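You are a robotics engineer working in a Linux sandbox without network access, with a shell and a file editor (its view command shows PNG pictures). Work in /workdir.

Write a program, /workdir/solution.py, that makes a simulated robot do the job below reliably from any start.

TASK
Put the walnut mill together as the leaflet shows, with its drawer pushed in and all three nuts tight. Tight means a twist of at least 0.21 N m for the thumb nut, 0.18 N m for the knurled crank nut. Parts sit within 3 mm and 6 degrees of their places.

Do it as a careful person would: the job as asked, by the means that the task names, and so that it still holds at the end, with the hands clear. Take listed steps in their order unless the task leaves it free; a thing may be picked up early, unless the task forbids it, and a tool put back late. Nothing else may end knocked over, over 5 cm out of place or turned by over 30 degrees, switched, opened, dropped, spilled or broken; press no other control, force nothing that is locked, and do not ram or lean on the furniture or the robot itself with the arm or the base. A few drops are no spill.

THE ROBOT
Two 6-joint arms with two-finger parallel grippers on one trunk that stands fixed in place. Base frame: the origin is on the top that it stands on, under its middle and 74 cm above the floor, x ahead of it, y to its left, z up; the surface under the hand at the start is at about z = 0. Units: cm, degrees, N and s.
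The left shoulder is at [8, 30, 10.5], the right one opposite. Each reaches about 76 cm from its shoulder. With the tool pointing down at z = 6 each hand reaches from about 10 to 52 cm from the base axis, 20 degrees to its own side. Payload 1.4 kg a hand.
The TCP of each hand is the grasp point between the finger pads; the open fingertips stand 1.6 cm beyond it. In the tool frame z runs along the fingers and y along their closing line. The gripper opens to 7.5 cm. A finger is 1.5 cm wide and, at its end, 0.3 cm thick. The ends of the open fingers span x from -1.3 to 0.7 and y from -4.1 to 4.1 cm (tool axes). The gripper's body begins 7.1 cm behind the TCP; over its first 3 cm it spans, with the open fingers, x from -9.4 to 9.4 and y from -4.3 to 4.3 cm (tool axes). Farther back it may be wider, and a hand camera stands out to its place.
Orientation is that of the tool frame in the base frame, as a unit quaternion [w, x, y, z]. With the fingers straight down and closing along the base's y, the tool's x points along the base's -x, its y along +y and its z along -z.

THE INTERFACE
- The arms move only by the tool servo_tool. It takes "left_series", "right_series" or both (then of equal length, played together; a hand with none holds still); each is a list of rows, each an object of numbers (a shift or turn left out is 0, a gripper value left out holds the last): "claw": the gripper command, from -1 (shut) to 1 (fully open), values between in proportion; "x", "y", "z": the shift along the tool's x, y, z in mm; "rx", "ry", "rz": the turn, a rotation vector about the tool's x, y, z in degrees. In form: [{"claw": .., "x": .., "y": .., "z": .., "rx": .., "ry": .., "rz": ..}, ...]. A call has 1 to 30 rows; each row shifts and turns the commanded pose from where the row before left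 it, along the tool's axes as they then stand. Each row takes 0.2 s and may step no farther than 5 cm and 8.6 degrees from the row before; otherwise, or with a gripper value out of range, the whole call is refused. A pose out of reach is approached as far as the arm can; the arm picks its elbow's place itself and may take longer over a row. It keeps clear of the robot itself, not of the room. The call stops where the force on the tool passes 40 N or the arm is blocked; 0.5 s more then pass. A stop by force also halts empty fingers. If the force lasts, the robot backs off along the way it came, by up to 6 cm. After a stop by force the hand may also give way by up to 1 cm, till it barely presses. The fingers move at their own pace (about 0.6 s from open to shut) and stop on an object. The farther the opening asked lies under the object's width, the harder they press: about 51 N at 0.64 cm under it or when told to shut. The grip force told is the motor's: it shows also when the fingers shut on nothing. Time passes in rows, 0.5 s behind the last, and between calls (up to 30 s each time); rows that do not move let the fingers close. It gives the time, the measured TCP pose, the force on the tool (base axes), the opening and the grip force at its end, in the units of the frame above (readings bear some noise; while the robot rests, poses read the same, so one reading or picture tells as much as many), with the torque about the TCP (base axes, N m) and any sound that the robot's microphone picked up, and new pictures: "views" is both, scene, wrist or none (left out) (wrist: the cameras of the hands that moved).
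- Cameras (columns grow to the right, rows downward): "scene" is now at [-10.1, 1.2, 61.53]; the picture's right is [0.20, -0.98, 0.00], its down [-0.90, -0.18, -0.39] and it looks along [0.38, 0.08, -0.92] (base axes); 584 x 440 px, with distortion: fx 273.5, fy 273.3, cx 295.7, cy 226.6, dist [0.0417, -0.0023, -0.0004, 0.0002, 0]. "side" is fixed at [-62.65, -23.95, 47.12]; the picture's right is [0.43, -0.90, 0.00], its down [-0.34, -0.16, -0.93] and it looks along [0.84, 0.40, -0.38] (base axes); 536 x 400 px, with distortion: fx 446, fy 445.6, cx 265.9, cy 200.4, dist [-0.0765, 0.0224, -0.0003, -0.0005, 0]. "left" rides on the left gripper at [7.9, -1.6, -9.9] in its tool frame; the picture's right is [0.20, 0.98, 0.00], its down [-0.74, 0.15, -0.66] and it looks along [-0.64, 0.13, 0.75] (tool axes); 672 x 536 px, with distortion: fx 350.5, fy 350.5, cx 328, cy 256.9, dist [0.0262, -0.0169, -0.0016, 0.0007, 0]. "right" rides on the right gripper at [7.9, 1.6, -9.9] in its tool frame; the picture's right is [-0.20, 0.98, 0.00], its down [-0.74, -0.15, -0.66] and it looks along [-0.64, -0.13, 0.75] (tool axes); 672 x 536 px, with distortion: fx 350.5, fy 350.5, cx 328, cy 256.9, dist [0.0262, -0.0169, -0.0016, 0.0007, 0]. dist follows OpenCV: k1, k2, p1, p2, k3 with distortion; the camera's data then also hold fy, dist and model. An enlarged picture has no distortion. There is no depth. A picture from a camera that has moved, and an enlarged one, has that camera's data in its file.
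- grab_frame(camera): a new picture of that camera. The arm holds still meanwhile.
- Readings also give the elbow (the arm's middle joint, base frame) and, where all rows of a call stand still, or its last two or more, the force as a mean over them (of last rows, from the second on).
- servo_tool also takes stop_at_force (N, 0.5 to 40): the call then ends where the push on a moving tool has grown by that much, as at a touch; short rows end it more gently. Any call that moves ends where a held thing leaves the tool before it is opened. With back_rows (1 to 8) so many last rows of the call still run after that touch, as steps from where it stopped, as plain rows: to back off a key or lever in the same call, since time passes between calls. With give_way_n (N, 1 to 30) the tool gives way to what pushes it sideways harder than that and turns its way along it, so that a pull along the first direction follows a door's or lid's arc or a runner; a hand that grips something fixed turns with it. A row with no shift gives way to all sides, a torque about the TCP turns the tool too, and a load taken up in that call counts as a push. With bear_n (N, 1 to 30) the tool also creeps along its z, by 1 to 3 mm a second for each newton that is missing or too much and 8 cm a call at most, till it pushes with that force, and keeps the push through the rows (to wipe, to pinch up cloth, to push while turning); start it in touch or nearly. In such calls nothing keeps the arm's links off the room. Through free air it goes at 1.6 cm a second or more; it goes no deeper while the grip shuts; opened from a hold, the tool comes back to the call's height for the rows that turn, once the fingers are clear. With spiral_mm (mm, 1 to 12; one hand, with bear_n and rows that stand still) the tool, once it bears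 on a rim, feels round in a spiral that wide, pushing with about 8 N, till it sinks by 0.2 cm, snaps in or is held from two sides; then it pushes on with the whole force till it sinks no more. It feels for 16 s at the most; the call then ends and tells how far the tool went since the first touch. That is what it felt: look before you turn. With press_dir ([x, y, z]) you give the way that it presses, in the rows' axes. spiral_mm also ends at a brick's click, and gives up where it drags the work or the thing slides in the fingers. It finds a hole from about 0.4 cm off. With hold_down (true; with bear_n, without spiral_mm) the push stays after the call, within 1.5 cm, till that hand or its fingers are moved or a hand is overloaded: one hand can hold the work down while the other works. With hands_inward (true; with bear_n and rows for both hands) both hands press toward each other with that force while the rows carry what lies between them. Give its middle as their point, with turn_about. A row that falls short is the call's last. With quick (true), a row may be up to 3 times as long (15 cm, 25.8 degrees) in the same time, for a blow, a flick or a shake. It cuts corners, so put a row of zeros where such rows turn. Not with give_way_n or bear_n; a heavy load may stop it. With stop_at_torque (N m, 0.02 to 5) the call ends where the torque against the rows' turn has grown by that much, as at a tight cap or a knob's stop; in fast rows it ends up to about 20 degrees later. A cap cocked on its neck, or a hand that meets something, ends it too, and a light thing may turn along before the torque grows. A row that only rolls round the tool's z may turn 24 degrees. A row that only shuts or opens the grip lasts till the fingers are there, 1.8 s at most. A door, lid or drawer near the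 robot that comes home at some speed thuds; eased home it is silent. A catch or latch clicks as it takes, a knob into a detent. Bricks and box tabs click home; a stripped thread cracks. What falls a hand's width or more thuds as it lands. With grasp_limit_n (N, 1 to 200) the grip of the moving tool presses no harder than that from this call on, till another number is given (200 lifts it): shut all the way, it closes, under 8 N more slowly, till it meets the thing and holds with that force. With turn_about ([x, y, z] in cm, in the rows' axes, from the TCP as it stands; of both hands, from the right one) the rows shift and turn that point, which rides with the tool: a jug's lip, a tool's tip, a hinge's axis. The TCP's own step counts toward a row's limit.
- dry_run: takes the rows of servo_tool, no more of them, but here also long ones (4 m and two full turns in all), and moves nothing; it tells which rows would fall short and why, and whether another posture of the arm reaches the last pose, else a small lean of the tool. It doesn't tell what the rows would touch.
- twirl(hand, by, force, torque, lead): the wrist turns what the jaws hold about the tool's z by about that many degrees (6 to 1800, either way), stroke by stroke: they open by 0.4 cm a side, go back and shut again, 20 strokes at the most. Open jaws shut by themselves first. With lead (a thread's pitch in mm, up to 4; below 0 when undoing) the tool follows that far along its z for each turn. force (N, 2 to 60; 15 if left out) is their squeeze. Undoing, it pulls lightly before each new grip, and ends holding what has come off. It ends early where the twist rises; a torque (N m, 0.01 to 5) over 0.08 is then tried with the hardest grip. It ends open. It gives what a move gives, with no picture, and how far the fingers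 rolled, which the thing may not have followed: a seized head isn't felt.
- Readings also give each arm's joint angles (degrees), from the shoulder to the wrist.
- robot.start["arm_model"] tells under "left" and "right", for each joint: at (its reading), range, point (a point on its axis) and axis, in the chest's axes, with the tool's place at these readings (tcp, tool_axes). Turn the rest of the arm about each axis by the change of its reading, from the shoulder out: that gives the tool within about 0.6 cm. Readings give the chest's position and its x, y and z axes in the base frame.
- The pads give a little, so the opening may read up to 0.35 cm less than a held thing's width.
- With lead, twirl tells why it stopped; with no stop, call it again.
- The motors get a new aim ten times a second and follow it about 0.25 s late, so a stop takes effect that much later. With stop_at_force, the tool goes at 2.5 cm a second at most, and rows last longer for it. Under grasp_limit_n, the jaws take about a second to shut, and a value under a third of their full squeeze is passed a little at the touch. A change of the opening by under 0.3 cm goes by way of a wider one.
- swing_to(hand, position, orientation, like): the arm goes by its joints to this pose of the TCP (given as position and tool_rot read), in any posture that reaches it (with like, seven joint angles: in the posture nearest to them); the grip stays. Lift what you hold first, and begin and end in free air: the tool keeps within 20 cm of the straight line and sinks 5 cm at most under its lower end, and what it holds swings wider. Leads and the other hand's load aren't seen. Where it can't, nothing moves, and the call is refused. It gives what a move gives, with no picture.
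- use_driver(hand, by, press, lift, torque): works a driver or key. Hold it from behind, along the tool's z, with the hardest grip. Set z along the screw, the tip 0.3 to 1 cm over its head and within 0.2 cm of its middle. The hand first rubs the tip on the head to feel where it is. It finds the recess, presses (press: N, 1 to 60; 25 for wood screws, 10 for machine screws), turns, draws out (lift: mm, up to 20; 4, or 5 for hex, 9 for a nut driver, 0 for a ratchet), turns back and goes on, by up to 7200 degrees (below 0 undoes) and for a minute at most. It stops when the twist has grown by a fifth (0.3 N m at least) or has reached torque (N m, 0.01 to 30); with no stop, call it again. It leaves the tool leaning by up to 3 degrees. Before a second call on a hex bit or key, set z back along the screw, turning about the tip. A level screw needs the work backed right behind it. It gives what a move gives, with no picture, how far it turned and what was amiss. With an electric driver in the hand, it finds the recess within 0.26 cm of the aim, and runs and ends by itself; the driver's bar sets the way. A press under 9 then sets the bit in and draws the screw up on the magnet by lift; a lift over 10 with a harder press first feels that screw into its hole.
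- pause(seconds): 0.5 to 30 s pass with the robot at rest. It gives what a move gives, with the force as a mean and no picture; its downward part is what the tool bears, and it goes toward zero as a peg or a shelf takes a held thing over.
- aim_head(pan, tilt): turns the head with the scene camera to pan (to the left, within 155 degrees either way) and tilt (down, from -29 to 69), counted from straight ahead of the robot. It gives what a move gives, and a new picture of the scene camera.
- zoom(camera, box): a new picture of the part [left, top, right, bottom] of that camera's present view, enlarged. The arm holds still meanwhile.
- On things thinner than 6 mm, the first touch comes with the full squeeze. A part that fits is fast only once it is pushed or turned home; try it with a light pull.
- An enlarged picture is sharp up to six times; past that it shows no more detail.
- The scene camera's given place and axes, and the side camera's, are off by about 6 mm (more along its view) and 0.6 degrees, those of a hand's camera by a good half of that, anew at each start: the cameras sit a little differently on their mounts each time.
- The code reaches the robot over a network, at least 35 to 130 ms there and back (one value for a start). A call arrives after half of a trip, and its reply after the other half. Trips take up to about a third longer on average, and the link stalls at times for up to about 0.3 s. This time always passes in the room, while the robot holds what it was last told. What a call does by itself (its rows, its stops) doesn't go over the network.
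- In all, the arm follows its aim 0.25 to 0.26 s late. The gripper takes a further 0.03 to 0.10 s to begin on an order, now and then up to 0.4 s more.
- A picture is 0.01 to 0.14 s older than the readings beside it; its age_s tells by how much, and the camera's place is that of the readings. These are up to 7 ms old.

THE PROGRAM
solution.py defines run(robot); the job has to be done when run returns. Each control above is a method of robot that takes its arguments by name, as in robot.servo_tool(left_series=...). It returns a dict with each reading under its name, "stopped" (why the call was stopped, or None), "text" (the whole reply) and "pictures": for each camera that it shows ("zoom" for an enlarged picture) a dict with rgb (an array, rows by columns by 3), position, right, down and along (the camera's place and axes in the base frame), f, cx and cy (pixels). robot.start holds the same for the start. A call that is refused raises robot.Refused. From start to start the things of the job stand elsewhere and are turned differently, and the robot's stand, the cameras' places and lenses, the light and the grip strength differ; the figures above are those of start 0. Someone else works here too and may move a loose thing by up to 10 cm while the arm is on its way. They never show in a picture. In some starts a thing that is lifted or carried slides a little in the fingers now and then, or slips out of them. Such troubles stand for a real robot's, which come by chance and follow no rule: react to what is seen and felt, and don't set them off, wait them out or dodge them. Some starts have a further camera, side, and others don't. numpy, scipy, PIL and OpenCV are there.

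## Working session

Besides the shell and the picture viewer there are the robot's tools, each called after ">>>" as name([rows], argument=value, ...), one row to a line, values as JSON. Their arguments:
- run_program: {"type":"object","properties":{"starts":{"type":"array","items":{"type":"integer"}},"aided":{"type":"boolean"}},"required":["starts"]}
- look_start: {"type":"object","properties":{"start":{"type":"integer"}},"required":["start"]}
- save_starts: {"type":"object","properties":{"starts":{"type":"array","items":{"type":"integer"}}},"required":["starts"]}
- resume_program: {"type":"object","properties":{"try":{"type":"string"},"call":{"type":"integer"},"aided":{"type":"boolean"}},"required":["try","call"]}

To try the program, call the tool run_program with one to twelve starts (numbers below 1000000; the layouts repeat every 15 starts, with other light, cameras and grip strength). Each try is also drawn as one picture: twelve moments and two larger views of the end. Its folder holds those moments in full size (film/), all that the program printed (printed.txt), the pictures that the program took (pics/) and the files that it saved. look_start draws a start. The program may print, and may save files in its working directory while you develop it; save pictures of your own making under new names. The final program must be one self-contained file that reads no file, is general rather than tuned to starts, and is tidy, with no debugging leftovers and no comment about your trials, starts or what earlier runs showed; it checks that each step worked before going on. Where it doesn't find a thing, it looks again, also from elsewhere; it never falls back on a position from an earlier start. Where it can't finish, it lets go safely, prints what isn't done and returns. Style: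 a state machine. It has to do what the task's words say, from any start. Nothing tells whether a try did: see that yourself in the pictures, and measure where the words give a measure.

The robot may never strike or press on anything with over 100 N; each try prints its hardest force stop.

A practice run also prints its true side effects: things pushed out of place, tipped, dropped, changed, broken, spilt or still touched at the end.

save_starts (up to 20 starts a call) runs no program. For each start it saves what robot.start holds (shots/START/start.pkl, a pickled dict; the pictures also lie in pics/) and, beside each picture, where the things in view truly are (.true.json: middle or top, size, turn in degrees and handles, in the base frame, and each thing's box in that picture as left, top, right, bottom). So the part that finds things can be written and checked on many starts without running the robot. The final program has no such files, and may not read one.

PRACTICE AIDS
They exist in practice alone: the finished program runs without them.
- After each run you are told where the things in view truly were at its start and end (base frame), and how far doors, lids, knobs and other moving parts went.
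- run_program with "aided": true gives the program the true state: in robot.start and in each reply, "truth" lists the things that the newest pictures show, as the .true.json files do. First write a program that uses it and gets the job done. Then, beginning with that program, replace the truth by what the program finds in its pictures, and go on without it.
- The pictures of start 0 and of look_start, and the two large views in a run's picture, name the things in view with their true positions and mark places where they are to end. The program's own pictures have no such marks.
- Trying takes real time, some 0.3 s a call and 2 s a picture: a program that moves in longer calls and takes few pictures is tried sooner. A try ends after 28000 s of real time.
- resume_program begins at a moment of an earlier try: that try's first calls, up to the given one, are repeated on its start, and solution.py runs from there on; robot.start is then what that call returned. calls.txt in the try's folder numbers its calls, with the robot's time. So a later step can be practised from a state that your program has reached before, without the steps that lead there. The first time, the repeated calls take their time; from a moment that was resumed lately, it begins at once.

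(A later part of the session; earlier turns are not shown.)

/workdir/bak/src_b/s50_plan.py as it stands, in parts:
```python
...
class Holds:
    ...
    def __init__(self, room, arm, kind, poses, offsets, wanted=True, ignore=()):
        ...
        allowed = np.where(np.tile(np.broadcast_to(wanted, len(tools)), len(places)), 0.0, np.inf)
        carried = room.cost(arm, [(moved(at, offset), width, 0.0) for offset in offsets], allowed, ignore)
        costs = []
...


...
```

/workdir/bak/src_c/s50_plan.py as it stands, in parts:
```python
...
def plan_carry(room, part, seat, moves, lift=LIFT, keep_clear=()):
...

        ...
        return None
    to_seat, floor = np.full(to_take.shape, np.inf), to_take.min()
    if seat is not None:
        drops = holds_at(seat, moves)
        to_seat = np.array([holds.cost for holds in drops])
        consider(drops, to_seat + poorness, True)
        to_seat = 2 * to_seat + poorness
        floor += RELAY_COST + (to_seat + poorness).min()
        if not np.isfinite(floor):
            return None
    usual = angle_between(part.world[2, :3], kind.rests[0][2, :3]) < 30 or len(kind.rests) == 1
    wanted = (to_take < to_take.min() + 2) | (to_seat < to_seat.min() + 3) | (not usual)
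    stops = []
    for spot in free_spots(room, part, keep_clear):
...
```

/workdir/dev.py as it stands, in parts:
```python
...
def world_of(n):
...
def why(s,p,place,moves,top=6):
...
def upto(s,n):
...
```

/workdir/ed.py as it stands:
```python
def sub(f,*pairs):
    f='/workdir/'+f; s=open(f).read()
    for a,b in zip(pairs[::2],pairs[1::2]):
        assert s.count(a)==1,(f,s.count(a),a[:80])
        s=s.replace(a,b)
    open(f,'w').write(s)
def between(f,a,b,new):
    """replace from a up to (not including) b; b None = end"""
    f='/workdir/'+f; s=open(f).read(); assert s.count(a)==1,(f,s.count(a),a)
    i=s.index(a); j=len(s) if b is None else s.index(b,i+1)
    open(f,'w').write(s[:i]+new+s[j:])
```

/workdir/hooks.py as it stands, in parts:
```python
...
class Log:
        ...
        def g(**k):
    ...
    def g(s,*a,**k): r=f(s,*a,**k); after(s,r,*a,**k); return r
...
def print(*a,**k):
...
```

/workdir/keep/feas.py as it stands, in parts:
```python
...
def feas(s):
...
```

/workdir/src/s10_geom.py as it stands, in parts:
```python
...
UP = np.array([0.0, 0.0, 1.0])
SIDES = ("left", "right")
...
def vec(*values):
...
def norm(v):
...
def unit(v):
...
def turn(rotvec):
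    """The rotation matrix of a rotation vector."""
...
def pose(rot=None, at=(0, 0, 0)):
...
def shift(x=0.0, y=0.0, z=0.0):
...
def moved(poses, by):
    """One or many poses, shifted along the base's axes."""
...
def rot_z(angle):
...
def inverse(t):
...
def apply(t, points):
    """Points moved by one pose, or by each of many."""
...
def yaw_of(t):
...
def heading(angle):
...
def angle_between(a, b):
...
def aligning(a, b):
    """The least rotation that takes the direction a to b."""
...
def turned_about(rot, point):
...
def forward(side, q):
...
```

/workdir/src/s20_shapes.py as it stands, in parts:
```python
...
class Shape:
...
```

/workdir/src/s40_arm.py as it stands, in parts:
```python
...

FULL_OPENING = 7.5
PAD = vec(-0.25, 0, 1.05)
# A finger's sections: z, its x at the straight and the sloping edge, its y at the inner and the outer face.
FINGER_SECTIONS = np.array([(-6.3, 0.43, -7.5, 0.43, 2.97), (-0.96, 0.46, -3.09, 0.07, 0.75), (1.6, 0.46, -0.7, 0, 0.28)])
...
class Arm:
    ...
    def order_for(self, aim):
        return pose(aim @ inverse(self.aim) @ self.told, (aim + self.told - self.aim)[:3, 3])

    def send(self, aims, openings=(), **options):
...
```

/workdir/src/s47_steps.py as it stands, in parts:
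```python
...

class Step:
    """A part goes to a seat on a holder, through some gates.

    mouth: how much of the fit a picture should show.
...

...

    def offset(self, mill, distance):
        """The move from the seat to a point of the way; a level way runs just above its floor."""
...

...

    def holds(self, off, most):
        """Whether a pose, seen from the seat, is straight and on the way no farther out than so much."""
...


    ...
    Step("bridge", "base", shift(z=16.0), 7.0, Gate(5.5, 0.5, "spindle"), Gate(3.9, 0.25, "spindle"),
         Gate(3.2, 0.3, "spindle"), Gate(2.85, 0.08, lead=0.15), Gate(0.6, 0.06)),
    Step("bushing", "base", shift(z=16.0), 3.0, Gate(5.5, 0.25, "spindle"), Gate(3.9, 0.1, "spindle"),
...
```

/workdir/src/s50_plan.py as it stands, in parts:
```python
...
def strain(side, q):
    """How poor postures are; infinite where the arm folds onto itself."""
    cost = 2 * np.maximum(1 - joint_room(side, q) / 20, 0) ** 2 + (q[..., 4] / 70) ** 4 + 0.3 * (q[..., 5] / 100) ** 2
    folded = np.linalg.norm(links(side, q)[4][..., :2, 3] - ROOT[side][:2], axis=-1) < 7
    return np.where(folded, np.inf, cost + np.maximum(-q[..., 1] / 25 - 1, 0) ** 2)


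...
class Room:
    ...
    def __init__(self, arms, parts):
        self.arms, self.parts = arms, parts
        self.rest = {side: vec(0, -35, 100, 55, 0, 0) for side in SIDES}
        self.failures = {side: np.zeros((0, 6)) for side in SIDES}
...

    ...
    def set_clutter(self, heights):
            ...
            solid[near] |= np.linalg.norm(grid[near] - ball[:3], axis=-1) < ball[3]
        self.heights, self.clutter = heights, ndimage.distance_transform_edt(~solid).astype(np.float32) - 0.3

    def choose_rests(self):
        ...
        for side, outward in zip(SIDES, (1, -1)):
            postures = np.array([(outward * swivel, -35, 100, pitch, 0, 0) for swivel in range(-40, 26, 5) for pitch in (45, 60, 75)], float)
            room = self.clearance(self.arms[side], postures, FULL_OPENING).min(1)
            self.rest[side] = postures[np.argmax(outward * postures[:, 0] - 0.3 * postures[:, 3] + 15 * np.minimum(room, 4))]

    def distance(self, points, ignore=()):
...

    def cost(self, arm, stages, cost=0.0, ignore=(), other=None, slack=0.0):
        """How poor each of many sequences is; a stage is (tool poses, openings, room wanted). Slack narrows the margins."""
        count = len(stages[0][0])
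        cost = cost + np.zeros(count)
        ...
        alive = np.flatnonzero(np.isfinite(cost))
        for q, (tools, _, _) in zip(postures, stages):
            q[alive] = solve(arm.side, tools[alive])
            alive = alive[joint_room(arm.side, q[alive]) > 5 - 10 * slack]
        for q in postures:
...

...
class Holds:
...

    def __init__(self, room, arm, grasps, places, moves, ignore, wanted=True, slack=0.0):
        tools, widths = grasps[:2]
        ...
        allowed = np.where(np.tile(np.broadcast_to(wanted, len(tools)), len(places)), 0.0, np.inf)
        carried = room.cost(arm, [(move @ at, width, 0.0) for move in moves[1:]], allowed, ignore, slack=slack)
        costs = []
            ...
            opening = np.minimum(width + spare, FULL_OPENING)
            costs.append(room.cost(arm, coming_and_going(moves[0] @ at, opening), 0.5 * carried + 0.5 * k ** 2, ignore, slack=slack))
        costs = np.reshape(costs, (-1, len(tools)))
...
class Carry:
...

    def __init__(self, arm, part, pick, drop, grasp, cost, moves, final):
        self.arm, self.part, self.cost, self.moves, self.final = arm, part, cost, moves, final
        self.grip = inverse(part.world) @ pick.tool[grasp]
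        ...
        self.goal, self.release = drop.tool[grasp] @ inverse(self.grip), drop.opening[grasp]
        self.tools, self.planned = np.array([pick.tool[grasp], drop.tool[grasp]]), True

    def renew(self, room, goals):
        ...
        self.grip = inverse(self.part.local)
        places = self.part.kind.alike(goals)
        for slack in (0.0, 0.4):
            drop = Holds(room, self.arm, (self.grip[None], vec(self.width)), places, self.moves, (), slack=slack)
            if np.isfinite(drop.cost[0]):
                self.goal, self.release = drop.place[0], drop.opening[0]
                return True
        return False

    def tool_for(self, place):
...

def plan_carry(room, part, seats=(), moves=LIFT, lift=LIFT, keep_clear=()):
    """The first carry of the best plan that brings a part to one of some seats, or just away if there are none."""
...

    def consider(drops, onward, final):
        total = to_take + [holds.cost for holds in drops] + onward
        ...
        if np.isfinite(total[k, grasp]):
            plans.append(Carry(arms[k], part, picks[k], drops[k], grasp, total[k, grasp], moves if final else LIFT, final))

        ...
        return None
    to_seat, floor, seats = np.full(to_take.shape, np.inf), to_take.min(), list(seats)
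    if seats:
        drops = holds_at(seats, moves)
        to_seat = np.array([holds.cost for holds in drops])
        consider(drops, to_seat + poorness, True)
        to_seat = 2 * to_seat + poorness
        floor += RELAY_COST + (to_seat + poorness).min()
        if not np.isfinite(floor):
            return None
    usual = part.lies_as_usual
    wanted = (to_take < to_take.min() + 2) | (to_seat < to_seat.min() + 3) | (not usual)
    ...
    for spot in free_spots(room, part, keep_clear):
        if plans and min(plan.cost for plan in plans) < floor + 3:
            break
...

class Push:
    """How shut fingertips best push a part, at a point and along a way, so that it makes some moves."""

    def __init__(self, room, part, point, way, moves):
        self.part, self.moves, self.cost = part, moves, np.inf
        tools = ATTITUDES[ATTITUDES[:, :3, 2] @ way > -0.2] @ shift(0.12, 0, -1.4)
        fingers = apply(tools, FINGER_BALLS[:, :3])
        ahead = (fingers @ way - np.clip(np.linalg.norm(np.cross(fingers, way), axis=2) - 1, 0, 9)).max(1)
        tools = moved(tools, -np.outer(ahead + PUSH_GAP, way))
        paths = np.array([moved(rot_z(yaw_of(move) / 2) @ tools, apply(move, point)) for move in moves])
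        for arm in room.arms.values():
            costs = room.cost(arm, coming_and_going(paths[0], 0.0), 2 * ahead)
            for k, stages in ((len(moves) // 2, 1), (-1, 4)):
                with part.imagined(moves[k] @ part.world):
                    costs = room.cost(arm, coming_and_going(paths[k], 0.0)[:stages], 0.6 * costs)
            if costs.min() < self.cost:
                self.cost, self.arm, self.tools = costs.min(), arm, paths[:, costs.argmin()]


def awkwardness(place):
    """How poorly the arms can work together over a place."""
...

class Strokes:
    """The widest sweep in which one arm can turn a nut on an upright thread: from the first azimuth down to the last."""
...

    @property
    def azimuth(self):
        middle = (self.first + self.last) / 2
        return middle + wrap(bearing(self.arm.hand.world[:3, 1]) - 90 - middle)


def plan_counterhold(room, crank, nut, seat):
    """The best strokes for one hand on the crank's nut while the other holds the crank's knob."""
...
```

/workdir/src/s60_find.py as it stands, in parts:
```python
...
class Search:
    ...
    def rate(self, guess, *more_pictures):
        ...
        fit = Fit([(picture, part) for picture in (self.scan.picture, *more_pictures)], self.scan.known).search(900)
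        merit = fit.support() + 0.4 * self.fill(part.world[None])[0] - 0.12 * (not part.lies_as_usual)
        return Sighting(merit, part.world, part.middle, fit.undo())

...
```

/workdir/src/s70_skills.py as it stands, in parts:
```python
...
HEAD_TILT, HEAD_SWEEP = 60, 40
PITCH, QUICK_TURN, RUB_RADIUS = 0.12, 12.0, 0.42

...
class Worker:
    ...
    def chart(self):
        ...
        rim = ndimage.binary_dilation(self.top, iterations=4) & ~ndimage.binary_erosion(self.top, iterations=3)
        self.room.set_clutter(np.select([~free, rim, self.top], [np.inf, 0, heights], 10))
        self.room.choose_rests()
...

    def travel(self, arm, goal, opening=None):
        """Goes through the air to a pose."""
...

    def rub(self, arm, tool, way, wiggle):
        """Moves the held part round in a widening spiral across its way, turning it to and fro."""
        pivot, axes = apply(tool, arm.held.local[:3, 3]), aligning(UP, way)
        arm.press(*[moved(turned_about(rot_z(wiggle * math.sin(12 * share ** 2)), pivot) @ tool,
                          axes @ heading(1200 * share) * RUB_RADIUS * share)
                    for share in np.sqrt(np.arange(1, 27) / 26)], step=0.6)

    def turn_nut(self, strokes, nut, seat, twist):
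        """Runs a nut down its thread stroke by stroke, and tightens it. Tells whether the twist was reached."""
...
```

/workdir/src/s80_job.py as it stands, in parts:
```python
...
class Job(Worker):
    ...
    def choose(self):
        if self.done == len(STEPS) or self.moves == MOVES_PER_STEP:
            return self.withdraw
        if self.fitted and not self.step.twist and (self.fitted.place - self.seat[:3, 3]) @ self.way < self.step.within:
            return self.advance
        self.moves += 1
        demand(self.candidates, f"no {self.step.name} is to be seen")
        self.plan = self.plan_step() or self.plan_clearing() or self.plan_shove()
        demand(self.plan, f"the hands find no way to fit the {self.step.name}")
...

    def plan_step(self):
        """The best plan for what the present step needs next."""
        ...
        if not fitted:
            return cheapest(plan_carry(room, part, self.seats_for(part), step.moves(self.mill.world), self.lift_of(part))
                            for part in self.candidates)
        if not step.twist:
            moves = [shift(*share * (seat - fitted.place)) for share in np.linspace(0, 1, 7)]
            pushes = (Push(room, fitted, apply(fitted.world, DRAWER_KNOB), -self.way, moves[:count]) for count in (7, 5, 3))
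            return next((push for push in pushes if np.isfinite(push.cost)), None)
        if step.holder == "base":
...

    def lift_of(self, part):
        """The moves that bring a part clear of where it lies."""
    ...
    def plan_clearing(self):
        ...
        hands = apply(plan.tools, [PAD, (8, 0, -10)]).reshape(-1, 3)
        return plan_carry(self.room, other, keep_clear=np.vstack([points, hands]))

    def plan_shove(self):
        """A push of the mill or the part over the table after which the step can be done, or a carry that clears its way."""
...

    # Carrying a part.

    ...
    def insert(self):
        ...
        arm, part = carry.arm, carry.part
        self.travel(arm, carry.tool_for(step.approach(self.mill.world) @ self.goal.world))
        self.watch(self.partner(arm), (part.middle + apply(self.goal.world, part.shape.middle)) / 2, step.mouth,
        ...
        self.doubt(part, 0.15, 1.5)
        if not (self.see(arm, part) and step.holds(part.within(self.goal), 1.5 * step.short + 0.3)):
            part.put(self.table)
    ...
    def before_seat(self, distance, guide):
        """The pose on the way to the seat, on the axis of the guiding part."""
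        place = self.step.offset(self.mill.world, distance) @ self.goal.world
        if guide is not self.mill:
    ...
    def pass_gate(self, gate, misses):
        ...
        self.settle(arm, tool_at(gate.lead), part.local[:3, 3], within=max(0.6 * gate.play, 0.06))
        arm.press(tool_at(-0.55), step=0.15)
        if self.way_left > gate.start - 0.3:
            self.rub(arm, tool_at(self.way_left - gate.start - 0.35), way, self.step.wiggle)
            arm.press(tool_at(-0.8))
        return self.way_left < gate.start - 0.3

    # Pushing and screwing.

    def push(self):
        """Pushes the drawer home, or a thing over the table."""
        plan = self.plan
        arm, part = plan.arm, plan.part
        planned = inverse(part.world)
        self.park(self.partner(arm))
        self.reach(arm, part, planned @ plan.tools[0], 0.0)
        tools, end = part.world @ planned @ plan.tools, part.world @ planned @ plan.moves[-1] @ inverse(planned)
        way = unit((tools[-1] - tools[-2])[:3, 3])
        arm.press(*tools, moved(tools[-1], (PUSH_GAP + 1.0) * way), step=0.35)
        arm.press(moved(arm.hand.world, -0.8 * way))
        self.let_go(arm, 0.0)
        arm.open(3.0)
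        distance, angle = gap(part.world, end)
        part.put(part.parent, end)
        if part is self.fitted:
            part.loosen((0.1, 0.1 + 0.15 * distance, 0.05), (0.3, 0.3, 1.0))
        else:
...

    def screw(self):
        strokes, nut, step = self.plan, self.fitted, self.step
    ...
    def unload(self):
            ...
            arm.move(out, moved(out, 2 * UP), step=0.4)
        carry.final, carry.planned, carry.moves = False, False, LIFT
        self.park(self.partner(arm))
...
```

View /tmp/m.jpg

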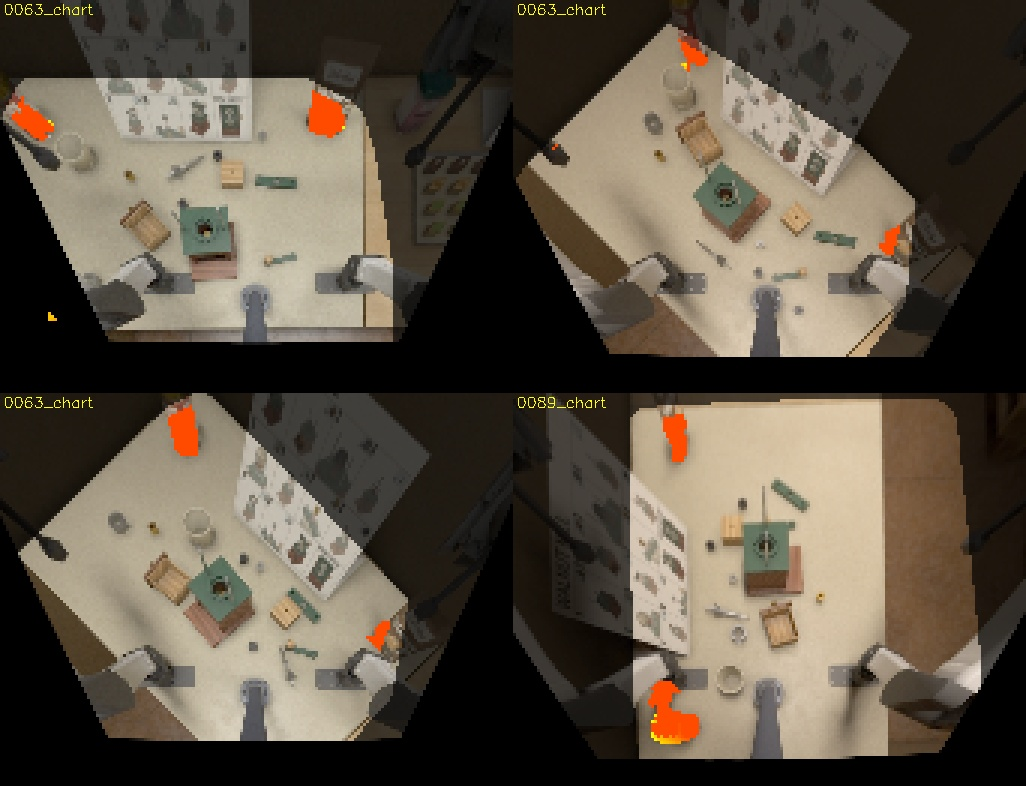

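```bash
cd /workdir && cat > /tmp/e.py <<'E'
from ed import *
sub('src/s60_find.py','''        merit = fit.support() + 0.4 * self.fill(part.world[None])[0] - 0.12 * (not part.lies_as_usual)
''','''        core = apply(part.world, self.shape.core[:60])
        buried = np.min([body.distance(core) for body in self.scan.known], 0) < -0.3
        merit = (fit.support() + 0.4 * self.fill(part.world[None])[0] - 0.12 * (not part.lies_as_usual)
                 - buried.mean() - 0.5 * max(0.5 - self.scan.sees(core).mean(), 0))
''')
sub('src/s50_plan.py','''        self.heights, self.clutter = heights, ndimage.distance_transform_edt(~solid).astype(np.float32) - 0.3
''','''        self.heights = heights
        self.clutter = np.float32(ndimage.distance_transform_edt(~solid) - ndimage.distance_transform_cdt(solid) - 0.3)
''','''            postures = np.array([(outward * swivel, -35, 100, pitch, 0, 0) for swivel in range(-40, 26, 5) for pitch in (45, 60, 75)], float)
            room = self.clearance(self.arms[side], postures, FULL_OPENING).min(1)
            self.rest[side] = postures[np.argmax(outward * postures[:, 0] - 0.3 * postures[:, 3] + 15 * np.minimum(room, 4))]
''','''            postures = np.array(list(product(outward * np.arange(-40.0, 26, 5), (-35, -20), [100], (45, 60), [0], [0])))
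            room = self.clearance(self.arms[side], postures, FULL_OPENING).min(1)
            self.rest[side] = postures[np.argmax(postures @ (outward, -1, 0, -0.3, 0, 0) + 15 * np.minimum(room, 4))]
''','''    return np.where(folded, np.inf, cost + np.maximum(-q[..., 1] / 25 - 1, 0) ** 2)
''','''    cost += np.maximum(-q[..., 1] / 25 - 1, 0) ** 2 + np.maximum((55 - q[..., 2]) / 13, 0) ** 2
    return np.where(folded | (q[..., 2] < 28), np.inf, cost)
''','infinite where the arm folds onto itself.','infinite where the arm folds onto itself or is stretched right out.')
between('src/s50_plan.py','def awkwardness(','class Strokes:','')
between('src/s80_job.py','    def plan_shove(self):','    # Carrying a part.','')
sub('src/s70_skills.py','''        self.room.set_clutter(np.select([~free, rim, self.top]''','''        self.room.set_clutter(np.select([~free, rim | ground_near(list(ROOT.values()), 10), self.top]''',
'PITCH, QUICK_TURN, RUB_RADIUS = 0.12, 12.0, 0.42','PITCH, QUICK_TURN = 0.12, 12.0\nRUB_PRESSURE, RUB_FORCE = 1.2, 2.0')
between('src/s70_skills.py','    def rub(self','    def turn_nut(','''    def rub(self, arm, tool, way, wiggle):
        """Rests the held part lightly on a rim and urges it round ever harder, turning it to and fro."""
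        pivot, axes = apply(tool, arm.held.local[:3, 3]), aligning(UP, way)
        arm.press(*[arm.pushing(turned_about(rot_z(wiggle * math.sin(12 * share ** 2)), pivot) @ tool, pivot,
                                axes @ heading(1200 * share) * RUB_FORCE * share - RUB_PRESSURE * way)
                    for share in np.sqrt(np.arange(1, 27) / 26)], step=0.9)

''')
sub('src/s70_skills.py','''    def travel(self, arm''','''    def inspect(self, arm, part, point, radius):
        """Looks at a part on the mill, from elsewhere if need be. Tells whether it is about where it should be."""
        for helper in (None, arm, self.partner(arm)):
            if helper:
                self.park(self.partner(helper))
            if helper is None or self.go_and_look(helper, point, radius, rise=(15, 55), screens=[self.mill]):
                if self.see(helper or arm, self.mill, part, point=point, radius=radius + 3):
                    return True
        return False

    def travel(self, arm''')
sub('src/s40_arm.py','''        return pose(aim @ inverse(self.aim) @ self.told, (aim + self.told - self.aim)[:3, 3])
''','''        order = pose(aim @ inverse(self.aim) @ self.told, (aim + self.told - self.aim)[:3, 3])
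        q = solve(self.side, order)
        return order if joint_room(self.side, q) > 0 else forward(self.side, np.clip(q, JOINT_LOW[self.side], JOINT_HIGH[self.side]))

    def pushing(self, tool, point, force):
        """The pose to aim for so that the soft joints, held at a tool pose, put a force on a point."""
        q = solve(self.side, tool)
        wrench = np.r_[np.degrees(force), np.cross(point - tool[:3, 3], force)]
        return forward(self.side, q + wrench @ jacobian(self.side, q) / JOINT_STIFFNESS)
''','FULL_OPENING = 7.5\n','FULL_OPENING = 7.5\nJOINT_STIFFNESS = vec(140, 140, 140, 17.5, 17.5, 17.5)  # N cm for each degree\n')
sub('src/s47_steps.py','Gate(3.2, 0.3, "spindle"), Gate(2.85, 0.08, lead=0.15), Gate(0.6, 0.06))','Gate(3.25, 0.3, "spindle"), Gate(2.9, 0.08, lead=0.1), Gate(0.68, 0.06))')
sub('src/s80_job.py',' or self.plan_clearing() or self.plan_shove()',' or self.plan_clearing()',
'''            return cheapest(plan_carry(room, part, self.seats_for(part), step.moves(self.mill.world), self.lift_of(part))
                            for part in self.candidates)
''','''            aside = [part for part in self.parts if part not in self.loose_parts]
            return cheapest(plan_carry(room, part, self.seats_for(part), step.moves(self.mill.world), self.lift_of(part))
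                            for part in self.candidates if room.distance(self.lane, aside + [part]).min() > 1.0)
''','''    def plan_step(self):''','''    @property
    def lane(self):
        """Points on the present step's part, all along its way to the seat."""
        poses = np.array(self.step.moves(self.mill.world)) @ self.seat
        return apply(poses, KINDS[self.step.name].shape.skin).reshape(-1, 3)

    def plan_step(self):''','keep_clear=np.vstack([points, hands])','keep_clear=np.vstack([points, hands, self.lane])',
'''        if self.done == len(STEPS) or self.moves == MOVES_PER_STEP:
            return self.withdraw
''','''        if self.done == len(STEPS) or self.moves == MOVES_PER_STEP:
            return self.withdraw
        for part in filter(self.sits_right, self.candidates):
            self.fitted = part if part.parent is self.mill else part.put(self.mill).loosen(0.15, 1.5)
''','''    @property
    def candidates(self):''','''    def sits_right(self, part):
        """Whether a part is straight on the present step's seat, or as near as the hand was to bring it."""
        return self.step.holds(inverse(self.seat) @ part.world, 1.5 * self.step.short + 0.3)

    @property
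    def candidates(self):''','''        if not (self.see(arm, part) and step.holds(part.within(self.goal), 1.5 * step.short + 0.3)):''','''        if not (self.inspect(arm, part, part.middle, part.shape.radius) and self.sits_right(part)):''',
'''        arm.press(tool_at(-0.55), step=0.15)
        if self.way_left > gate.start - 0.3:
            self.rub(arm, tool_at(self.way_left - gate.start - 0.35), way, self.step.wiggle)
            arm.press(tool_at(-0.8))
        return self.way_left < gate.start - 0.3
''','''        inside = gate.start - min([0.3] + [0.55 * (gate.start - g.start) for g in self.step.gates if g.start < gate.start - 0.2])
        arm.press(tool_at(-0.55), step=0.15)
        if self.way_left > inside:
            self.rub(arm, tool_at(self.way_left - gate.start), way, self.step.wiggle)
            arm.press(tool_at(-0.8))
        return self.way_left < inside
''')
between('src/s80_job.py','    def push(self):','    def screw(self):','''    def push(self):
        """Pushes the drawer home."""
        arm, drawer, tools = self.plan.arm, self.fitted, self.plan.tools
        planned = inverse(drawer.world)
        self.park(self.partner(arm))
        self.reach(arm, drawer, planned @ tools[0], 0.0)
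        tools = drawer.world @ planned @ tools
        arm.press(*tools, moved(tools[-1], -(PUSH_GAP + 1.0) * self.way), step=0.35)
        arm.press(moved(arm.hand.world, 0.8 * self.way))
        self.let_go(arm, 0.0)
        arm.open(FULL_OPENING / 2)
        stroke = (tools[-1] - tools[0])[:3, 3]
        drawer.put(self.mill, moved(drawer.world, stroke)).loosen((0.1, 0.1 + 0.15 * norm(stroke), 0.05), (0.3, 0.3, 1.0))
        demand(self.inspect(arm, drawer, apply(drawer.world, DRAWER_KNOB), 4.0), "the drawer did not go where it was pushed")
        return self.choose

''')
between('src/s50_plan.py','class Push:','class Strokes:','''class Push:
    """How shut fingertips best push a part, at a point of it, through a straight stroke."""

    def __init__(self, room, part, point, stroke):
        self.cost, way = np.inf, unit(stroke)
        tools = ATTITUDES[ATTITUDES[:, :3, 2] @ way > -0.2] @ shift(0.12, 0, -1.4)
        fingers = apply(tools, FINGER_BALLS[:, :3])
        ahead = (fingers @ way - np.clip(np.linalg.norm(np.cross(fingers, way), axis=2) - 1, 0, 9)).max(1)
        tools = moved(tools, point - np.outer(ahead + PUSH_GAP, way))
        for arm in room.arms.values():
            costs = room.cost(arm, coming_and_going(tools, 0.0), 2 * ahead)
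            for share, stages in ((0.5, 1), (1.0, 4)):
                with part.imagined(moved(part.world, share * stroke)):
                    costs = room.cost(arm, coming_and_going(moved(tools, share * stroke), 0.0)[:stages], 0.6 * costs)
            if costs.min() < self.cost:
                first = tools[costs.argmin()]
                self.cost, self.arm, self.tools = costs.min(), arm, np.array([first, moved(first, stroke)])


''')
sub('src/s80_job.py','''            moves = [shift(*share * (seat - fitted.place)) for share in np.linspace(0, 1, 7)]
            pushes = (Push(room, fitted, apply(fitted.world, DRAWER_KNOB), -self.way, moves[:count]) for count in (7, 5, 3))
''','''            stroke = self.way * ((seat - fitted.place) @ self.way)
            pushes = (Push(room, fitted, apply(fitted.world, DRAWER_KNOB), share * stroke) for share in (1.0, 0.67, 0.33))
''')
E
PYTHONPATH=. python3 /tmp/e.py; cat keep/feas.py; cat f.sh
```

```text
exec(open('/workdir/dev.py').read())
def feas(s):
    out=[]; room=s.room
    for s.done,step in enumerate(STEPS):
        s.fitted=None
        if not s.candidates: out.append(step.name[:7]+':?'); continue
        p=s.candidates[0]; o=step.name[:7]+':'; seat=None
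        for it in range(7):
            c=s.plan_step() or s.plan_clearing() or s.plan_shove()
            if c is None: o+='NONE'; break
            if isinstance(c,Carry):
                if c.part.kind is not p.kind: o+='(%s)'%c.part.kind.name[:7]
                tool=c.goal@c.grip; o+=f"{c.arm.side[0].upper()}{c.cost:.0f}"+(f"@{angle_between(tool[:3,2],-UP):.0f}" if c.final else '>')
                if c.final:
                    p=c.part; seat=c.goal if step.name=='crank' else s.seat@rot_z(40*(step.name=='spindle'))
                    if not step.short: break
                    s.fitted=p.put(s.mill,moved(seat,s.way*step.short)); seat=None
                else: c.part.put(s.table,c.goal)
            elif isinstance(c,Push):
                o+=f'/{c.arm.side[0]}{c.cost:.0f}'
                if c.part is s.fitted: break
                o+='[%s %.0fcm %.0f]'%(c.part.kind.name,norm(apply(c.moves[-1],c.part.place)-c.part.place),yaw_of(c.moves[-1])); c.part.put(s.table,c.moves[-1]@c.part.world)
            else: o+=f'/{c.arm.side[0]}{c.cost:.0f}@{c.lean}x{c.first-c.last:.0f}'; break
        p.put(s.mill,s.seat if seat is None else seat)
        out.append(o)
    return ' '.join(out)
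if __name__=='__main__':
  for n in map(int,sys.argv[1:]):
    t0=time.time(); o=feas(world_of(n)); print(n,f'{time.time()-t0:.0f}s',o,flush=True)
export OMP_NUM_THREADS=1 OPENBLAS_NUM_THREADS=1; python3 keep/feas.py 0 1 2 3 4 5 6 7 > /tmp/a 2>&1 & python3 keep/feas.py 8 9 10 11 12 13 14 > /tmp/b 2>&1; wait; cat /tmp/a /tmp/b
```

```bash
cd /workdir && sed -i 's/ or s.plan_shove()//; s/if c.part is s.fitted: break/break/' keep/feas.py && bash f.sh
```

```text
0 53s drawer:(thumb n)R2>L5@5/l2 burr ri:L6@40 spindle:R12>R5@80 hopper:L2@50 bridge:R10>R3@35 bushing:R8@35 thumb n:R1@35/r5@36x105 thumb n:R5@40/l7@24x105 crank:R6@50 crank n:L1@35/l6@36x105
1 44s drawer:L3@10/l2 burr ri:L7@40 spindle:R5@70 hopper:L3@45 bridge:L14>R5@45 bushing:L2@40 thumb n:L2@35/l6@30x90 thumb n:R1@35/r6@42x105 crank:R11>L3@40 crank n:L2@40/l7@36x105
2 58s drawer:NONE burr ri:L4@15 spindle:R18>R6@75 hopper:R2@50 bridge:R9>L2@30 bushing:R2@35 thumb n:R1@35/r6@30x105 thumb n:R2@35/l5@30x105 crank:R3@40 crank n:L2@40/l8@42x90
3 40s drawer:(crank n)L1>L7>L2@15/l1 burr ri:L4@15 spindle:L5@70 hopper:L3@50 bridge:L6@30 bushing:L1@40 thumb n:L1@35/l5@36x120 thumb n:R2@40/r7@36x82 crank:R5@45 crank n:R1@40/l8@42x105
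4 43s drawer:L10@5/r3 burr ri:L7@15 spindle:R3@80 hopper:L5@50 bridge:L14>R5@40 bushing:R3@45 thumb n:R1@35/r6@42x105 thumb n:NONE crank:R4@40 crank n:L4@40/l10@36x68
5 32s drawer:L2@15/l1 burr ri:L11>L4@15 spindle:R2@85 hopper:L2@50 bridge:NONE bushing:L1@35 thumb n:L2@35/l6@30x105 thumb n:L3@30/l6@24x120 crank:L4@40 crank n:L2@40/l7@36x90
6 92s drawer:L5@0/r2 burr ri:L14>L6@40 spindle:L15>R5@85 hopper:L4@55 bridge:NONE bushing:L2@35 thumb n:L2@35/l6@24x120 thumb n:L4@35/l6@24x120 crank:R12>L2@35 crank n:L3@35/l7@36x98
7 36s drawer:L1@15/l1 burr ri:L6@20 spindle:L5@75 hopper:L3@55 bridge:R9>L2@35 bushing:L1@35 thumb n:L1@35/l5@36x120 thumb n:L2@40/l9@36x68 crank:L3@40 crank n:R2@45/r8@48x82
8 52s drawer:L13@10/l3 burr ri:L5@15 spindle:L10>R4@70 hopper:L4@50 bridge:R3@40 bushing:L2@35 thumb n:R2@40/r5@36x105 thumb n:R5@45/l9@36x75 crank:R3@40 crank n:R1@40/r11@60x90
9 54s drawer:(burr ri)L0>(bushing)L1>L13>R7@35/r2 burr ri:R8@40 spindle:L5@55 hopper:L3@50 bridge:R11>R5@40 bushing:R2@45 thumb n:L2@40/l6@24x120 thumb n:R1@35/r5@36x105 crank:L3@40 crank n:R2@40/l8@42x98
10 58s drawer:(hopper)L1>L10>L4@5/r2 burr ri:L7@40 spindle:L5@60 hopper:L4@50 bridge:NONE bushing:L2@40 thumb n:L2@35/l6@24x120 thumb n:L1@35/l7@30x90 crank:L5@35 crank n:L1@40/l8@42x98
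11 49s drawer:R15@10/r2 burr ri:R6@40 spindle:R10@75 hopper:L2@50 bridge:R8@35 bushing:L1@40 thumb n:L2@40/r6@30x98 thumb n:L1@35/l5@36x105 crank:R5@40 crank n:L2@40/r7@36x90
12 55s drawer:L7@5/l3 burr ri:L7@40 spindle:L10>L3@65 hopper:L2@50 bridge:R7@35 bushing:L2@35 thumb n:R1@35/r5@36x105 thumb n:L2@40/l6@24x120 crank:L3@40 crank n:L2@40/r8@42x90
13 32s drawer:R3@10/r1 burr ri:R10@20 spindle:L4@80 hopper:R2@55 bridge:R5@40 bushing:R1@40 thumb n:L6@45/l15@36x38 thumb n:L12@35/r5@42x112 crank:R3@40 crank n:L5@45/r8@42x90
14 47s drawer:L2@5/r1 burr ri:L6@15 spindle:L8>R1@85 hopper:L7>R2@55 bridge:L10@40 bushing:L5@40 thumb n:L3@35/l9@30x68 thumb n:R5@45/r8@42x82 crank:R12>R5@45 crank n:R5@45/r13@60x75
```

```bash
cd /workdir && cat > /tmp/g.py <<'E'
exec(open('/workdir/dev.py').read())
for n in range(15):
    s=world_of(n); L=s.lane
    print(n,'clutter %.1f'%s.room.distance(L,s.parts).min(),'block %.1f'%s.part('block').distance(L).min(),'mounts %.1f'%MOUNTS.distance(L).min(),end=' | ')
print()
s=world_of(4); upto(s,7); p=s.candidates[0]; print('4 nut',p.place,s.seat[:3,3]); why(s,p,s.seat,s.step.moves(s.mill.world),2)
s=world_of(5); upto(s,4); p=s.candidates[0]; print('5 bridge',p.place,yaw_of(p.world)); why(s,p,p.world,LIFT,2)
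for n in (6,10):
    s=world_of(n); upto(s,4); p=s.candidates[0]; print(n,'bridge'); why(s,p,s.seat,s.step.moves(s.mill.world),2)
E
python3 /tmp/g.py
```

```text
0 clutter 15.9 block 9.4 mounts 5.5 | 1 clutter 8.0 block 12.8 mounts 16.6 | 2 clutter 1.0 block 17.4 mounts 3.9 | 3 clutter 5.6 block 9.1 mounts 28.6 | 4 clutter 7.5 block 16.9 mounts 1.4 | 5 clutter 26.0 block 16.1 mounts 12.6 | 6 clutter 16.7 block 14.0 mounts 4.9 | 7 clutter 8.4 block 11.3 mounts 27.3 | 8 clutter 2.1 block 16.5 mounts 2.4 | 9 clutter 2.1 block 7.5 mounts 23.9 | 10 clutter 11.0 block 17.0 mounts 18.7 | 11 clutter 2.0 block 15.2 mounts 3.0 | 12 clutter 17.9 block 11.6 mounts 3.1 | 13 clutter 27.7 block 8.9 mounts 22.0 | 14 clutter 11.8 block 8.3 mounts 7.1 | 
4 nut [33.3  8.7  0. ] [21.56 24.31 17.  ]
left pad [-0.  -0.   1.1] lean 45 az -17 q [-24. -54. 125.  64.  -5.  -5.] jr 11@6 strain inf clear [0.99 2.   1.53] [0 0 0]
left pad [-0.  -0.   1.1] lean 45 az -27 q [-11. -54. 125.  65.  11.  12.] jr 10@6 strain inf clear [0.98 2.   1.14] [0 0 0]
right pad [-0.   0.   1.1] lean 50 az -267 q [ 70.  33.  58.  42. -18. -16.] jr 27@2 strain 0.9 clear [1.04 0.72 0.45] [0 0 0]
right pad [-0.  -0.   1.1] lean 70 az 33 q [86. 29. 78. 15. 49. 25.] jr 36@6 strain 0.3 clear [1.02 0.36 0.91] [0 3 6]
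5 bridge [  9.1 -18.1   0. ] -71.0
left pad [0. 0. 1.] lean 25 az -71 q [-88.  35.  84.  37.  -7. -15.] jr 40@6 strain 0.0 clear [ 0.15 -0.31 -0.58] [3 6 5]
left pad [-2.5  0.   1. ] lean 15 az -71 q [-87.  39.  76.  51.  -4. -16.] jr 26@6 strain 0.0 clear [ 0.23  0.06 -0.66] [3 6 6]
right pad [-4.2  0.   1. ] lean 15 az -251 q [ 93.   4. 130.  60.   4. -16.] jr 13@6 strain 0.2 clear [ 0.3   0.39 -0.93] [3 5 4]
right pad [-4.2  0.   1. ] lean 10 az -251 q [ 92.  -1. 133.  57.   3. -17.] jr 16@6 strain 0.1 clear [ 0.33  1.24 -0.94] [3 3 0]
6 bridge
left out of reach -10.297282098261135
right pad [0. 0. 1.] lean 55 az 82 q [ 55.  29.  71.  28. -22. -16.] jr 26@3 strain 1.0 clear [0.69 0.86 1.72] [0 0 0]
right pad [0.  0.  0.9] lean 60 az 82 q [ 55.  26.  80.  17. -24. -15.] jr 41@3 strain 0.0 clear [0.67 0.68 1.51] [0 0 0]
10 bridge
left pad [ 4.2 -0.   1. ] lean 45 az 61 q [-19.  -7. 104.  73. -44. -76.] jr -4@3 strain 3.2 clear [0.22 0.52 1.06] [0 0 0]
left pad [ 4.2 -0.   0.9] lean 50 az 61 q [-22.  -7. 106.  73. -50. -79.] jr -4@7 strain 3.5 clear [0.24 0.39 1.08] [0 0 0]
right pad [0.  0.  0.9] lean 60 az 61 q [66. 36. 65. 19.  5.  3.] jr 17@3 strain 3.0 clear [0.67 0.68 1.51] [0 0 0]
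right pad [0. 0. 1.] lean 75 az 61 q [ 67.  29.  89. -13.   5.   1.] jr 57@3 strain 0.0 clear [0.72 0.6  1.05] [0 0 0]
```

```bash
cd /workdir && cat > /tmp/g.py <<'E'
exec(open('/workdir/dev.py').read())
for n in (6,10,14):
    s=world_of(n); upto(s,4); p=s.candidates[0]; tools=p.kind.grasps[0]; tools=tools[tools[:,2,2]<-.69]
    at=((s.seat@p.kind.turns)[:,None]@tools).reshape(-1,4,4)
    for side in SIDES:
        st=[moved(at,UP*h) for h in (0,3.2,5.8,6.8,8)]+[moved(at,b*way_out(at)) for b in (3.5,6)]
        Q=[solve(side,t) for t in st]; J=np.array([joint_room(side,q) for q in Q])
        for k in np.argsort(-J.sum(0))[:2]: print(n,side,apply(inverse(s.seat)@at[k],PAD).round(1),'lean %.0f'%angle_between(at[k][:3,2],-UP),J[:,k].round(),Q[0][k].round(),Q[4][k].round())
E
python3 /tmp/g.py
```

```text
6 left [ 4.2 -0.   1. ] lean 35 [  8.   1.  -5.  -7. -10.  -1.  -7.] [ -2.   5.  99.  80.  35. -83.] [ -2.   8.  78.  98.  35. -83.]
6 left [ 4.2 -0.   1. ] lean 30 [  8.   1.  -6.  -8. -11.  -1.  -7.] [ -4.   5.  97.  80.  30. -86.] [ -4.   8.  75.  99.  30. -86.]
6 right [4.2 0.  1. ] lean 45 [44. 35. 26. 19.  4. 37. 31.] [ 54.  28.  66.  44. -19. -20.] [ 54.  44.  20.  75. -19. -20.]
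6 right [2.5 0.  1. ] lean 45 [42. 30. 13. -2. -2. 34. 29.] [ 55.  33.  59.  46. -19. -20.] [ 55.  48.  14.  77. -19. -20.]
10 left [ 4.2 -0.   1. ] lean 45 [15.  7.  1. -1. -4.  4. -3.] [-19.  -7. 104.  73. -44. -76.] [-19.  -2.  81.  92. -44. -76.]
10 left [4.2 0.  1. ] lean 40 [14.  7.  1. -2. -5.  4. -3.] [-16.  -7. 102.  74. -39. -73.] [-16.  -1.  78.  93. -39. -73.]
10 right [-4.2 -0.   1. ] lean 45 [31. 11. -2. -2. -2. 25. 18.] [66. 40. 47. 48.  4.  4.] [66. 50. 14. 72.  4.  4.]
10 right [-2.5 -0.   1. ] lean 45 [17. -2. -2. -2. -2.  5. -2.] [66. 48. 33. 54.  4.  4.] [66. 51. 14. 71.  4.  4.]
14 left [4.2 0.  1. ] lean 45 [25. 19. 14. 12.  9. 14.  7.] [-49. -38. 124.  63. -35. -45.] [-49. -30. 102.  79. -35. -45.]
14 left [4.2 0.  1. ] lean 40 [23. 16. 11.  9.  7. 13.  6.] [-44. -35. 121.  65. -30. -43.] [-44. -27.  98.  81. -30. -43.]
14 right [4.2 0.  1. ] lean 45 [ -5.  -7.  -9. -10. -11.  -9. -12.] [80. 58. 14. 93. 43. 68.] [80. 52. 14. 99. 43. 68.]
14 right [4.2 0.  1. ] lean 40 [ -6.  -9. -11. -12. -13. -10. -13.] [78. 58. 14. 94. 38. 67.] [ 78.  51.  14. 101.  38.  67.]
```

```bash
cd /workdir && cat > /tmp/e.py <<'E'
from ed import *
between('src/s47_steps.py','    def offset(self','    def holds(','''    def offset(self, mill, distance, sway):
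        """The move from the seat to a point of the way, tilted by a sway before the narrow gates.

        A level way runs just above its floor, and begins higher still.
        """
        free = np.clip(distance - max(gate.start for gate in self.gates if gate.play <= 0.2), 0, 4.5)
        rise = (1 - self.way[2]) * (0.27 if distance <= self.hover else 2.8)
        tilt = turned_about(turn(mill[:3, :3] @ sway * free), apply(mill, self.seat[:3, 3]))
        return moved(tilt, mill[:3, :3] @ self.way * distance + UP * rise)

    def moves(self, mill, sway):
        """The moves that the part must be free to make from its seat."""
        distances = np.linspace(self.short, self.hover, 3 + int((self.hover - self.short) / 5))
        return [self.offset(mill, distance, sway) for distance in (*distances, self.hover + 1.2)]

''')
sub('src/s47_steps.py','''

class Step:''','''
# Tilts, for each cm of height, that ease an arm's reach over the mill.
SWAYS = [np.zeros(3)] + [2.7 * heading(angle) for angle in range(0, 360, 90)]


class Step:''')
sub('src/s50_plan.py','def plan_carry(room, part, seats=(), moves=LIFT, lift=LIFT, keep_clear=()):','def plan_carry(room, part, seats=(), moves=LIFT, lift=LIFT, keep_clear=()):',
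'''self.tools, self.planned = np.array([pick.tool[grasp], drop.tool[grasp]]), True''','''self.tools, self.planned, self.sway = np.array([pick.tool[grasp], drop.tool[grasp]]), True, SWAYS[0]''',
'''    def cost(self, arm, stages, cost=0.0, ignore=(), other=None, slack=0.0):
        """How poor each of many sequences is; a stage is (tool poses, openings, room wanted). Slack narrows the margins."""
        count = len(stages[0][0])''','''    def with_least_slack(self, plan):
        """What a planning function gives with the usual margins or, failing that, with narrower ones."""
        for self.slack in (0.0, 0.4):
            result = plan()
            if result:
                break
        self.slack = 0.0
        return result

    def cost(self, arm, stages, cost=0.0, ignore=(), other=None):
        """How poor each of many sequences is; a stage is (tool poses, openings, room wanted)."""
        count, slack = len(stages[0][0]), self.slack''','''        self.arms, self.parts = arms, parts
''','''        self.arms, self.parts, self.slack = arms, parts, 0.0
''','wanted=True, slack=0.0):','wanted=True):','allowed, ignore, slack=slack)','allowed, ignore)','k ** 2, ignore, slack=slack))','k ** 2, ignore))',
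'''        places = self.part.kind.alike(goals)
        for slack in (0.0, 0.4):
            drop = Holds(room, self.arm, (self.grip[None], vec(self.width)), places, self.moves, (), slack=slack)
            if np.isfinite(drop.cost[0]):
                self.goal, self.release = drop.place[0], drop.opening[0]
                return True
        return False
''','''        grasps, places = (self.grip[None], vec(self.width)), self.part.kind.alike(goals)
        drop = room.with_least_slack(lambda: cheapest([Holds(room, self.arm, grasps, places, self.moves, ())]))
        if drop:
            self.goal, self.release = drop.place[0], drop.opening[0]
        return drop is not None
''')
sub('src/s80_job.py','self.plan = self.plan_step() or self.plan_clearing()','self.plan = self.room.with_least_slack(lambda: self.plan_step() or self.plan_clearing())',
'''            aside = [part for part in self.parts if part not in self.loose_parts]
            return cheapest(plan_carry(room, part, self.seats_for(part), step.moves(self.mill.world), self.lift_of(part))
                            for part in self.candidates if room.distance(self.lane, aside + [part]).min() > 1.0)
''','''            return cheapest(map(self.plan_fitting, self.candidates))
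''','self.step.moves(self.mill.world)) @','self.step.moves(self.mill.world, SWAYS[0])) @','''    def lift_of(self''','''    def plan_fitting(self, part):
        """The first carry that brings a part to its seat; it comes straight down unless a tilt makes it much easier."""
        if any(other is not part and other.distance(self.lane).min() < 1.0 for other in self.loose_parts):
            return None
        seats, best = list(self.seats_for(part)), None
        for sway in SWAYS:
            if best is None or best.strain > 4:
                plan = plan_carry(self.room, part, seats, self.step.moves(self.mill.world, sway), self.lift_of(part))
                if plan:
                    plan.sway, plan.cost = sway, plan.cost + 0.6 * norm(sway)
                best = cheapest([best, plan])
        return best

    def lift_of(self'''.replace('best.strain > 4','best.cost > 7 + RELAY_COST * (not best.final)'),
'carry.tool_for(step.approach(self.mill.world) @ self.goal.world)','carry.tool_for(step.moves(self.mill.world, carry.sway)[-1] @ self.goal.world)',
'self.step.offset(self.mill.world, distance) @','self.step.offset(self.mill.world, distance, self.plan.sway) @')
sub('keep/feas.py','c=s.plan_step() or s.plan_clearing()','c=room.with_least_slack(lambda: s.plan_step() or s.plan_clearing())','if c.final else \'>\')',"if c.final else '>')+'~'*bool(norm(c.sway))")
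E
PYTHONPATH=. python3 /tmp/e.py; export OMP_NUM_THREADS=1 OPENBLAS_NUM_THREADS=1; python3 keep/feas.py 2 4 5 > /tmp/a 2>&1 & python3 keep/feas.py 6 10 14 > /tmp/b 2>&1; wait; cat /tmp/a /tmp/b
```

```text
2 124s drawer:R7@30~/r2 burr ri:L4@15 spindle:R18>R6@75 hopper:R2@50 bridge:R9>L2@30 bushing:R2@35 thumb n:R1@35/r6@30x105 thumb n:R2@30/l5@30x105 crank:R3@40 crank n:L2@40/l8@42x90
4 67s drawer:L10@5/r3 burr ri:L7@15 spindle:R3@80 hopper:L5@50 bridge:R14>~R7@40~ bushing:R3@45 thumb n:R1@35/r6@42x105 thumb n:R13@45~/l9@36x75 crank:R4@40 crank n:L4@40/l10@36x68
5 38s drawer:L2@15/l1 burr ri:L11>L5@15 spindle:R2@90 hopper:L2@50 bridge:NONE bushing:L1@35 thumb n:L2@35/l6@30x105 thumb n:L3@30/l6@24x120 crank:L4@40 crank n:L2@40/l7@36x90
6 197s drawer:L5@0/r2 burr ri:L14>L7@40 spindle:L15>R5@85 hopper:L4@55 bridge:L13>~R7@45~ bushing:L2@35 thumb n:L2@35/l6@24x120 thumb n:L4@35/l6@24x120 crank:R12>L2@35 crank n:L4@35/l7@36x98
10 276s drawer:(hopper)L1>L10>L4@5/r2 burr ri:L7@40 spindle:L5@60 hopper:L4@50 bridge:NONE bushing:L3@40 thumb n:L2@35/l6@24x120 thumb n:L1@35/l7@30x90 crank:L5@35 crank n:L1@40/l8@42x98
14 49s drawer:L2@5/r1 burr ri:L7@15 spindle:L8>R1@85 hopper:L7>R2@55 bridge:L10@40 bushing:L5@40 thumb n:L3@35/l9@30x68 thumb n:R5@45/r8@42x82 crank:R12>R5@45 crank n:R5@45/r13@60x75
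```

```bash
cd /workdir && cat > /tmp/e.py <<'E'
from ed import *
sub('src/s50_plan.py','cost, moves, final):\n        self.arm, self.part, self.cost, self.moves, self.final = arm, part, cost, moves, final','cost, moves, sway):\n        self.arm, self.part, self.cost, self.moves, self.sway = arm, part, cost, moves, sway',
'''self.tools, self.planned, self.sway = np.array([pick.tool[grasp], drop.tool[grasp]]), True, SWAYS[0]
''','''self.tools, self.planned = np.array([pick.tool[grasp], drop.tool[grasp]]), True

    @property
    def final(self):
        return self.sway is not None
''','''def plan_carry(room, part, seats=(), moves=LIFT, lift=LIFT, keep_clear=()):
    """The first carry of the best plan that brings a part to one of some seats, or just away if there are none."""
''','''def plan_carry(room, part, seats=(), ways_in=(), lift=LIFT, keep_clear=()):
    """The first carry of the best plan that brings a part to one of some seats, or just away if there are none.

    A way in is a sway with the moves that it leads to.
    """
''','def consider(drops, onward, final):','def consider(drops, onward, sway=None, moves=LIFT):','moves if final else LIFT, final))','moves, sway))',
'''floor, seats = np.full(to_take.shape, np.inf), to_take.min(), list(seats)
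    if seats:
        drops = holds_at(seats, moves)
        to_seat = np.array([holds.cost for holds in drops])
        consider(drops, to_seat + poorness, True)
        to_seat = 2 * to_seat + poorness
        floor += RELAY_COST + (to_seat + poorness).min()
        if not np.isfinite(floor):
            return None
''','''floor = np.full(to_take.shape, np.inf), to_take.min()
    for sway, moves in ways_in:
        drops = holds_at(seats, moves)
        costs = np.array([holds.cost for holds in drops])
        consider(drops, costs + poorness + 0.6 * norm(sway), sway, moves)
        if plans and cheapest(plans).cost < 7:
            return cheapest(plans)
        to_seat = np.minimum(to_seat, 2 * costs + poorness + 0.6 * norm(sway))
        floor = to_take.min() + RELAY_COST + (to_seat + poorness).min()
    if not np.isfinite(floor):
        return None
''','if plans and min(plan.cost for plan in plans) < floor + 3:','if plans and cheapest(plans).cost < floor + 3:',
'''        for q, (tools, _, _) in zip(postures, stages):
            q[alive] = solve(arm.side, tools[alive])
            alive = alive[joint_room(arm.side, q[alive]) > 5 - 10 * slack]''','''        for q, (tools, _, wanted) in zip(postures, stages):
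            q[alive] = solve(arm.side, tools[alive])
            alive = alive[joint_room(arm.side, q[alive]) > 5 - 10 * slack - 5 * min(np.max(wanted), 1)]''')
between('src/s80_job.py','    def plan_fitting(','    def lift_of(','''    def plan_fitting(self, part):
        seats = list(self.seats_for(part))
        if not seats or any(other is not part and other.distance(self.lane).min() < 1.0 for other in self.loose_parts):
            return None
        ways_in = [(sway, self.step.moves(self.mill.world, sway)) for sway in SWAYS]
        return plan_carry(self.room, part, seats, ways_in if self.step.way[2] else ways_in[:1], self.lift_of(part))

''')
sub('src/s80_job.py','carry.final, carry.planned, carry.moves = False, False, LIFT','carry.sway, carry.planned, carry.moves = None, False, LIFT')
sub('keep/feas.py',"+'~'*bool(norm(c.sway))","+'~'*bool(c.final and norm(c.sway))")
E
PYTHONPATH=. python3 /tmp/e.py; cat > /tmp/g.py <<'E'
exec(open('/workdir/dev.py').read())
for n in (10,5):
  s=world_of(n); upto(s,4); p=s.candidates[0]
  for it in range(3):
    t0=time.time(); c=s.room.with_least_slack(s.plan_step); print(n,time.time()-t0,c and (c.arm.side,c.cost,c.sway,c.goal[:3,3]))
    if not c or c.final: break
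    p.put(s.table,c.goal)
for a in s.arms.values(): print(Holds(s.room,a,p.kind.grasps,p.kind.alike([p.world]),LIFT,[p]).cost.min(), Holds(s.room,a,p.kind.grasps,p.kind.alike([s.seat]),s.step.moves(s.mill.world,SWAYS[0]),[p]).cost.min())
print([(q.kind.name,q.place) for q in s.parts if q.found and q.parent is s.table])
E
python3 /tmp/g.py
```

```text
10 7.898529291152954 ('left', np.float64(15.375068631055306), array([-2.7,  0. ,  0. ]), array([32.17, 26.54, 16.  ]))
5 0.15388727188110352 None
inf 0.7277154295984867
inf inf
[('base', array([28.4 , 16.78,  0.  ])), ('block', array([30.1, -6. ,  0. ])), ('bridge', array([  9.1, -18.1,   0. ])), ('crank', array([40.61,  1.78,  0.  ])), ('bushing', array([30.1, 41.4,  0. ])), ('thumb nut', array([ 25.5, -16.9,   0. ])), ('thumb nut', array([34.2,  0. ,  0. ])), ('crank nut', array([49.9, 17.5,  0. ]))]
```

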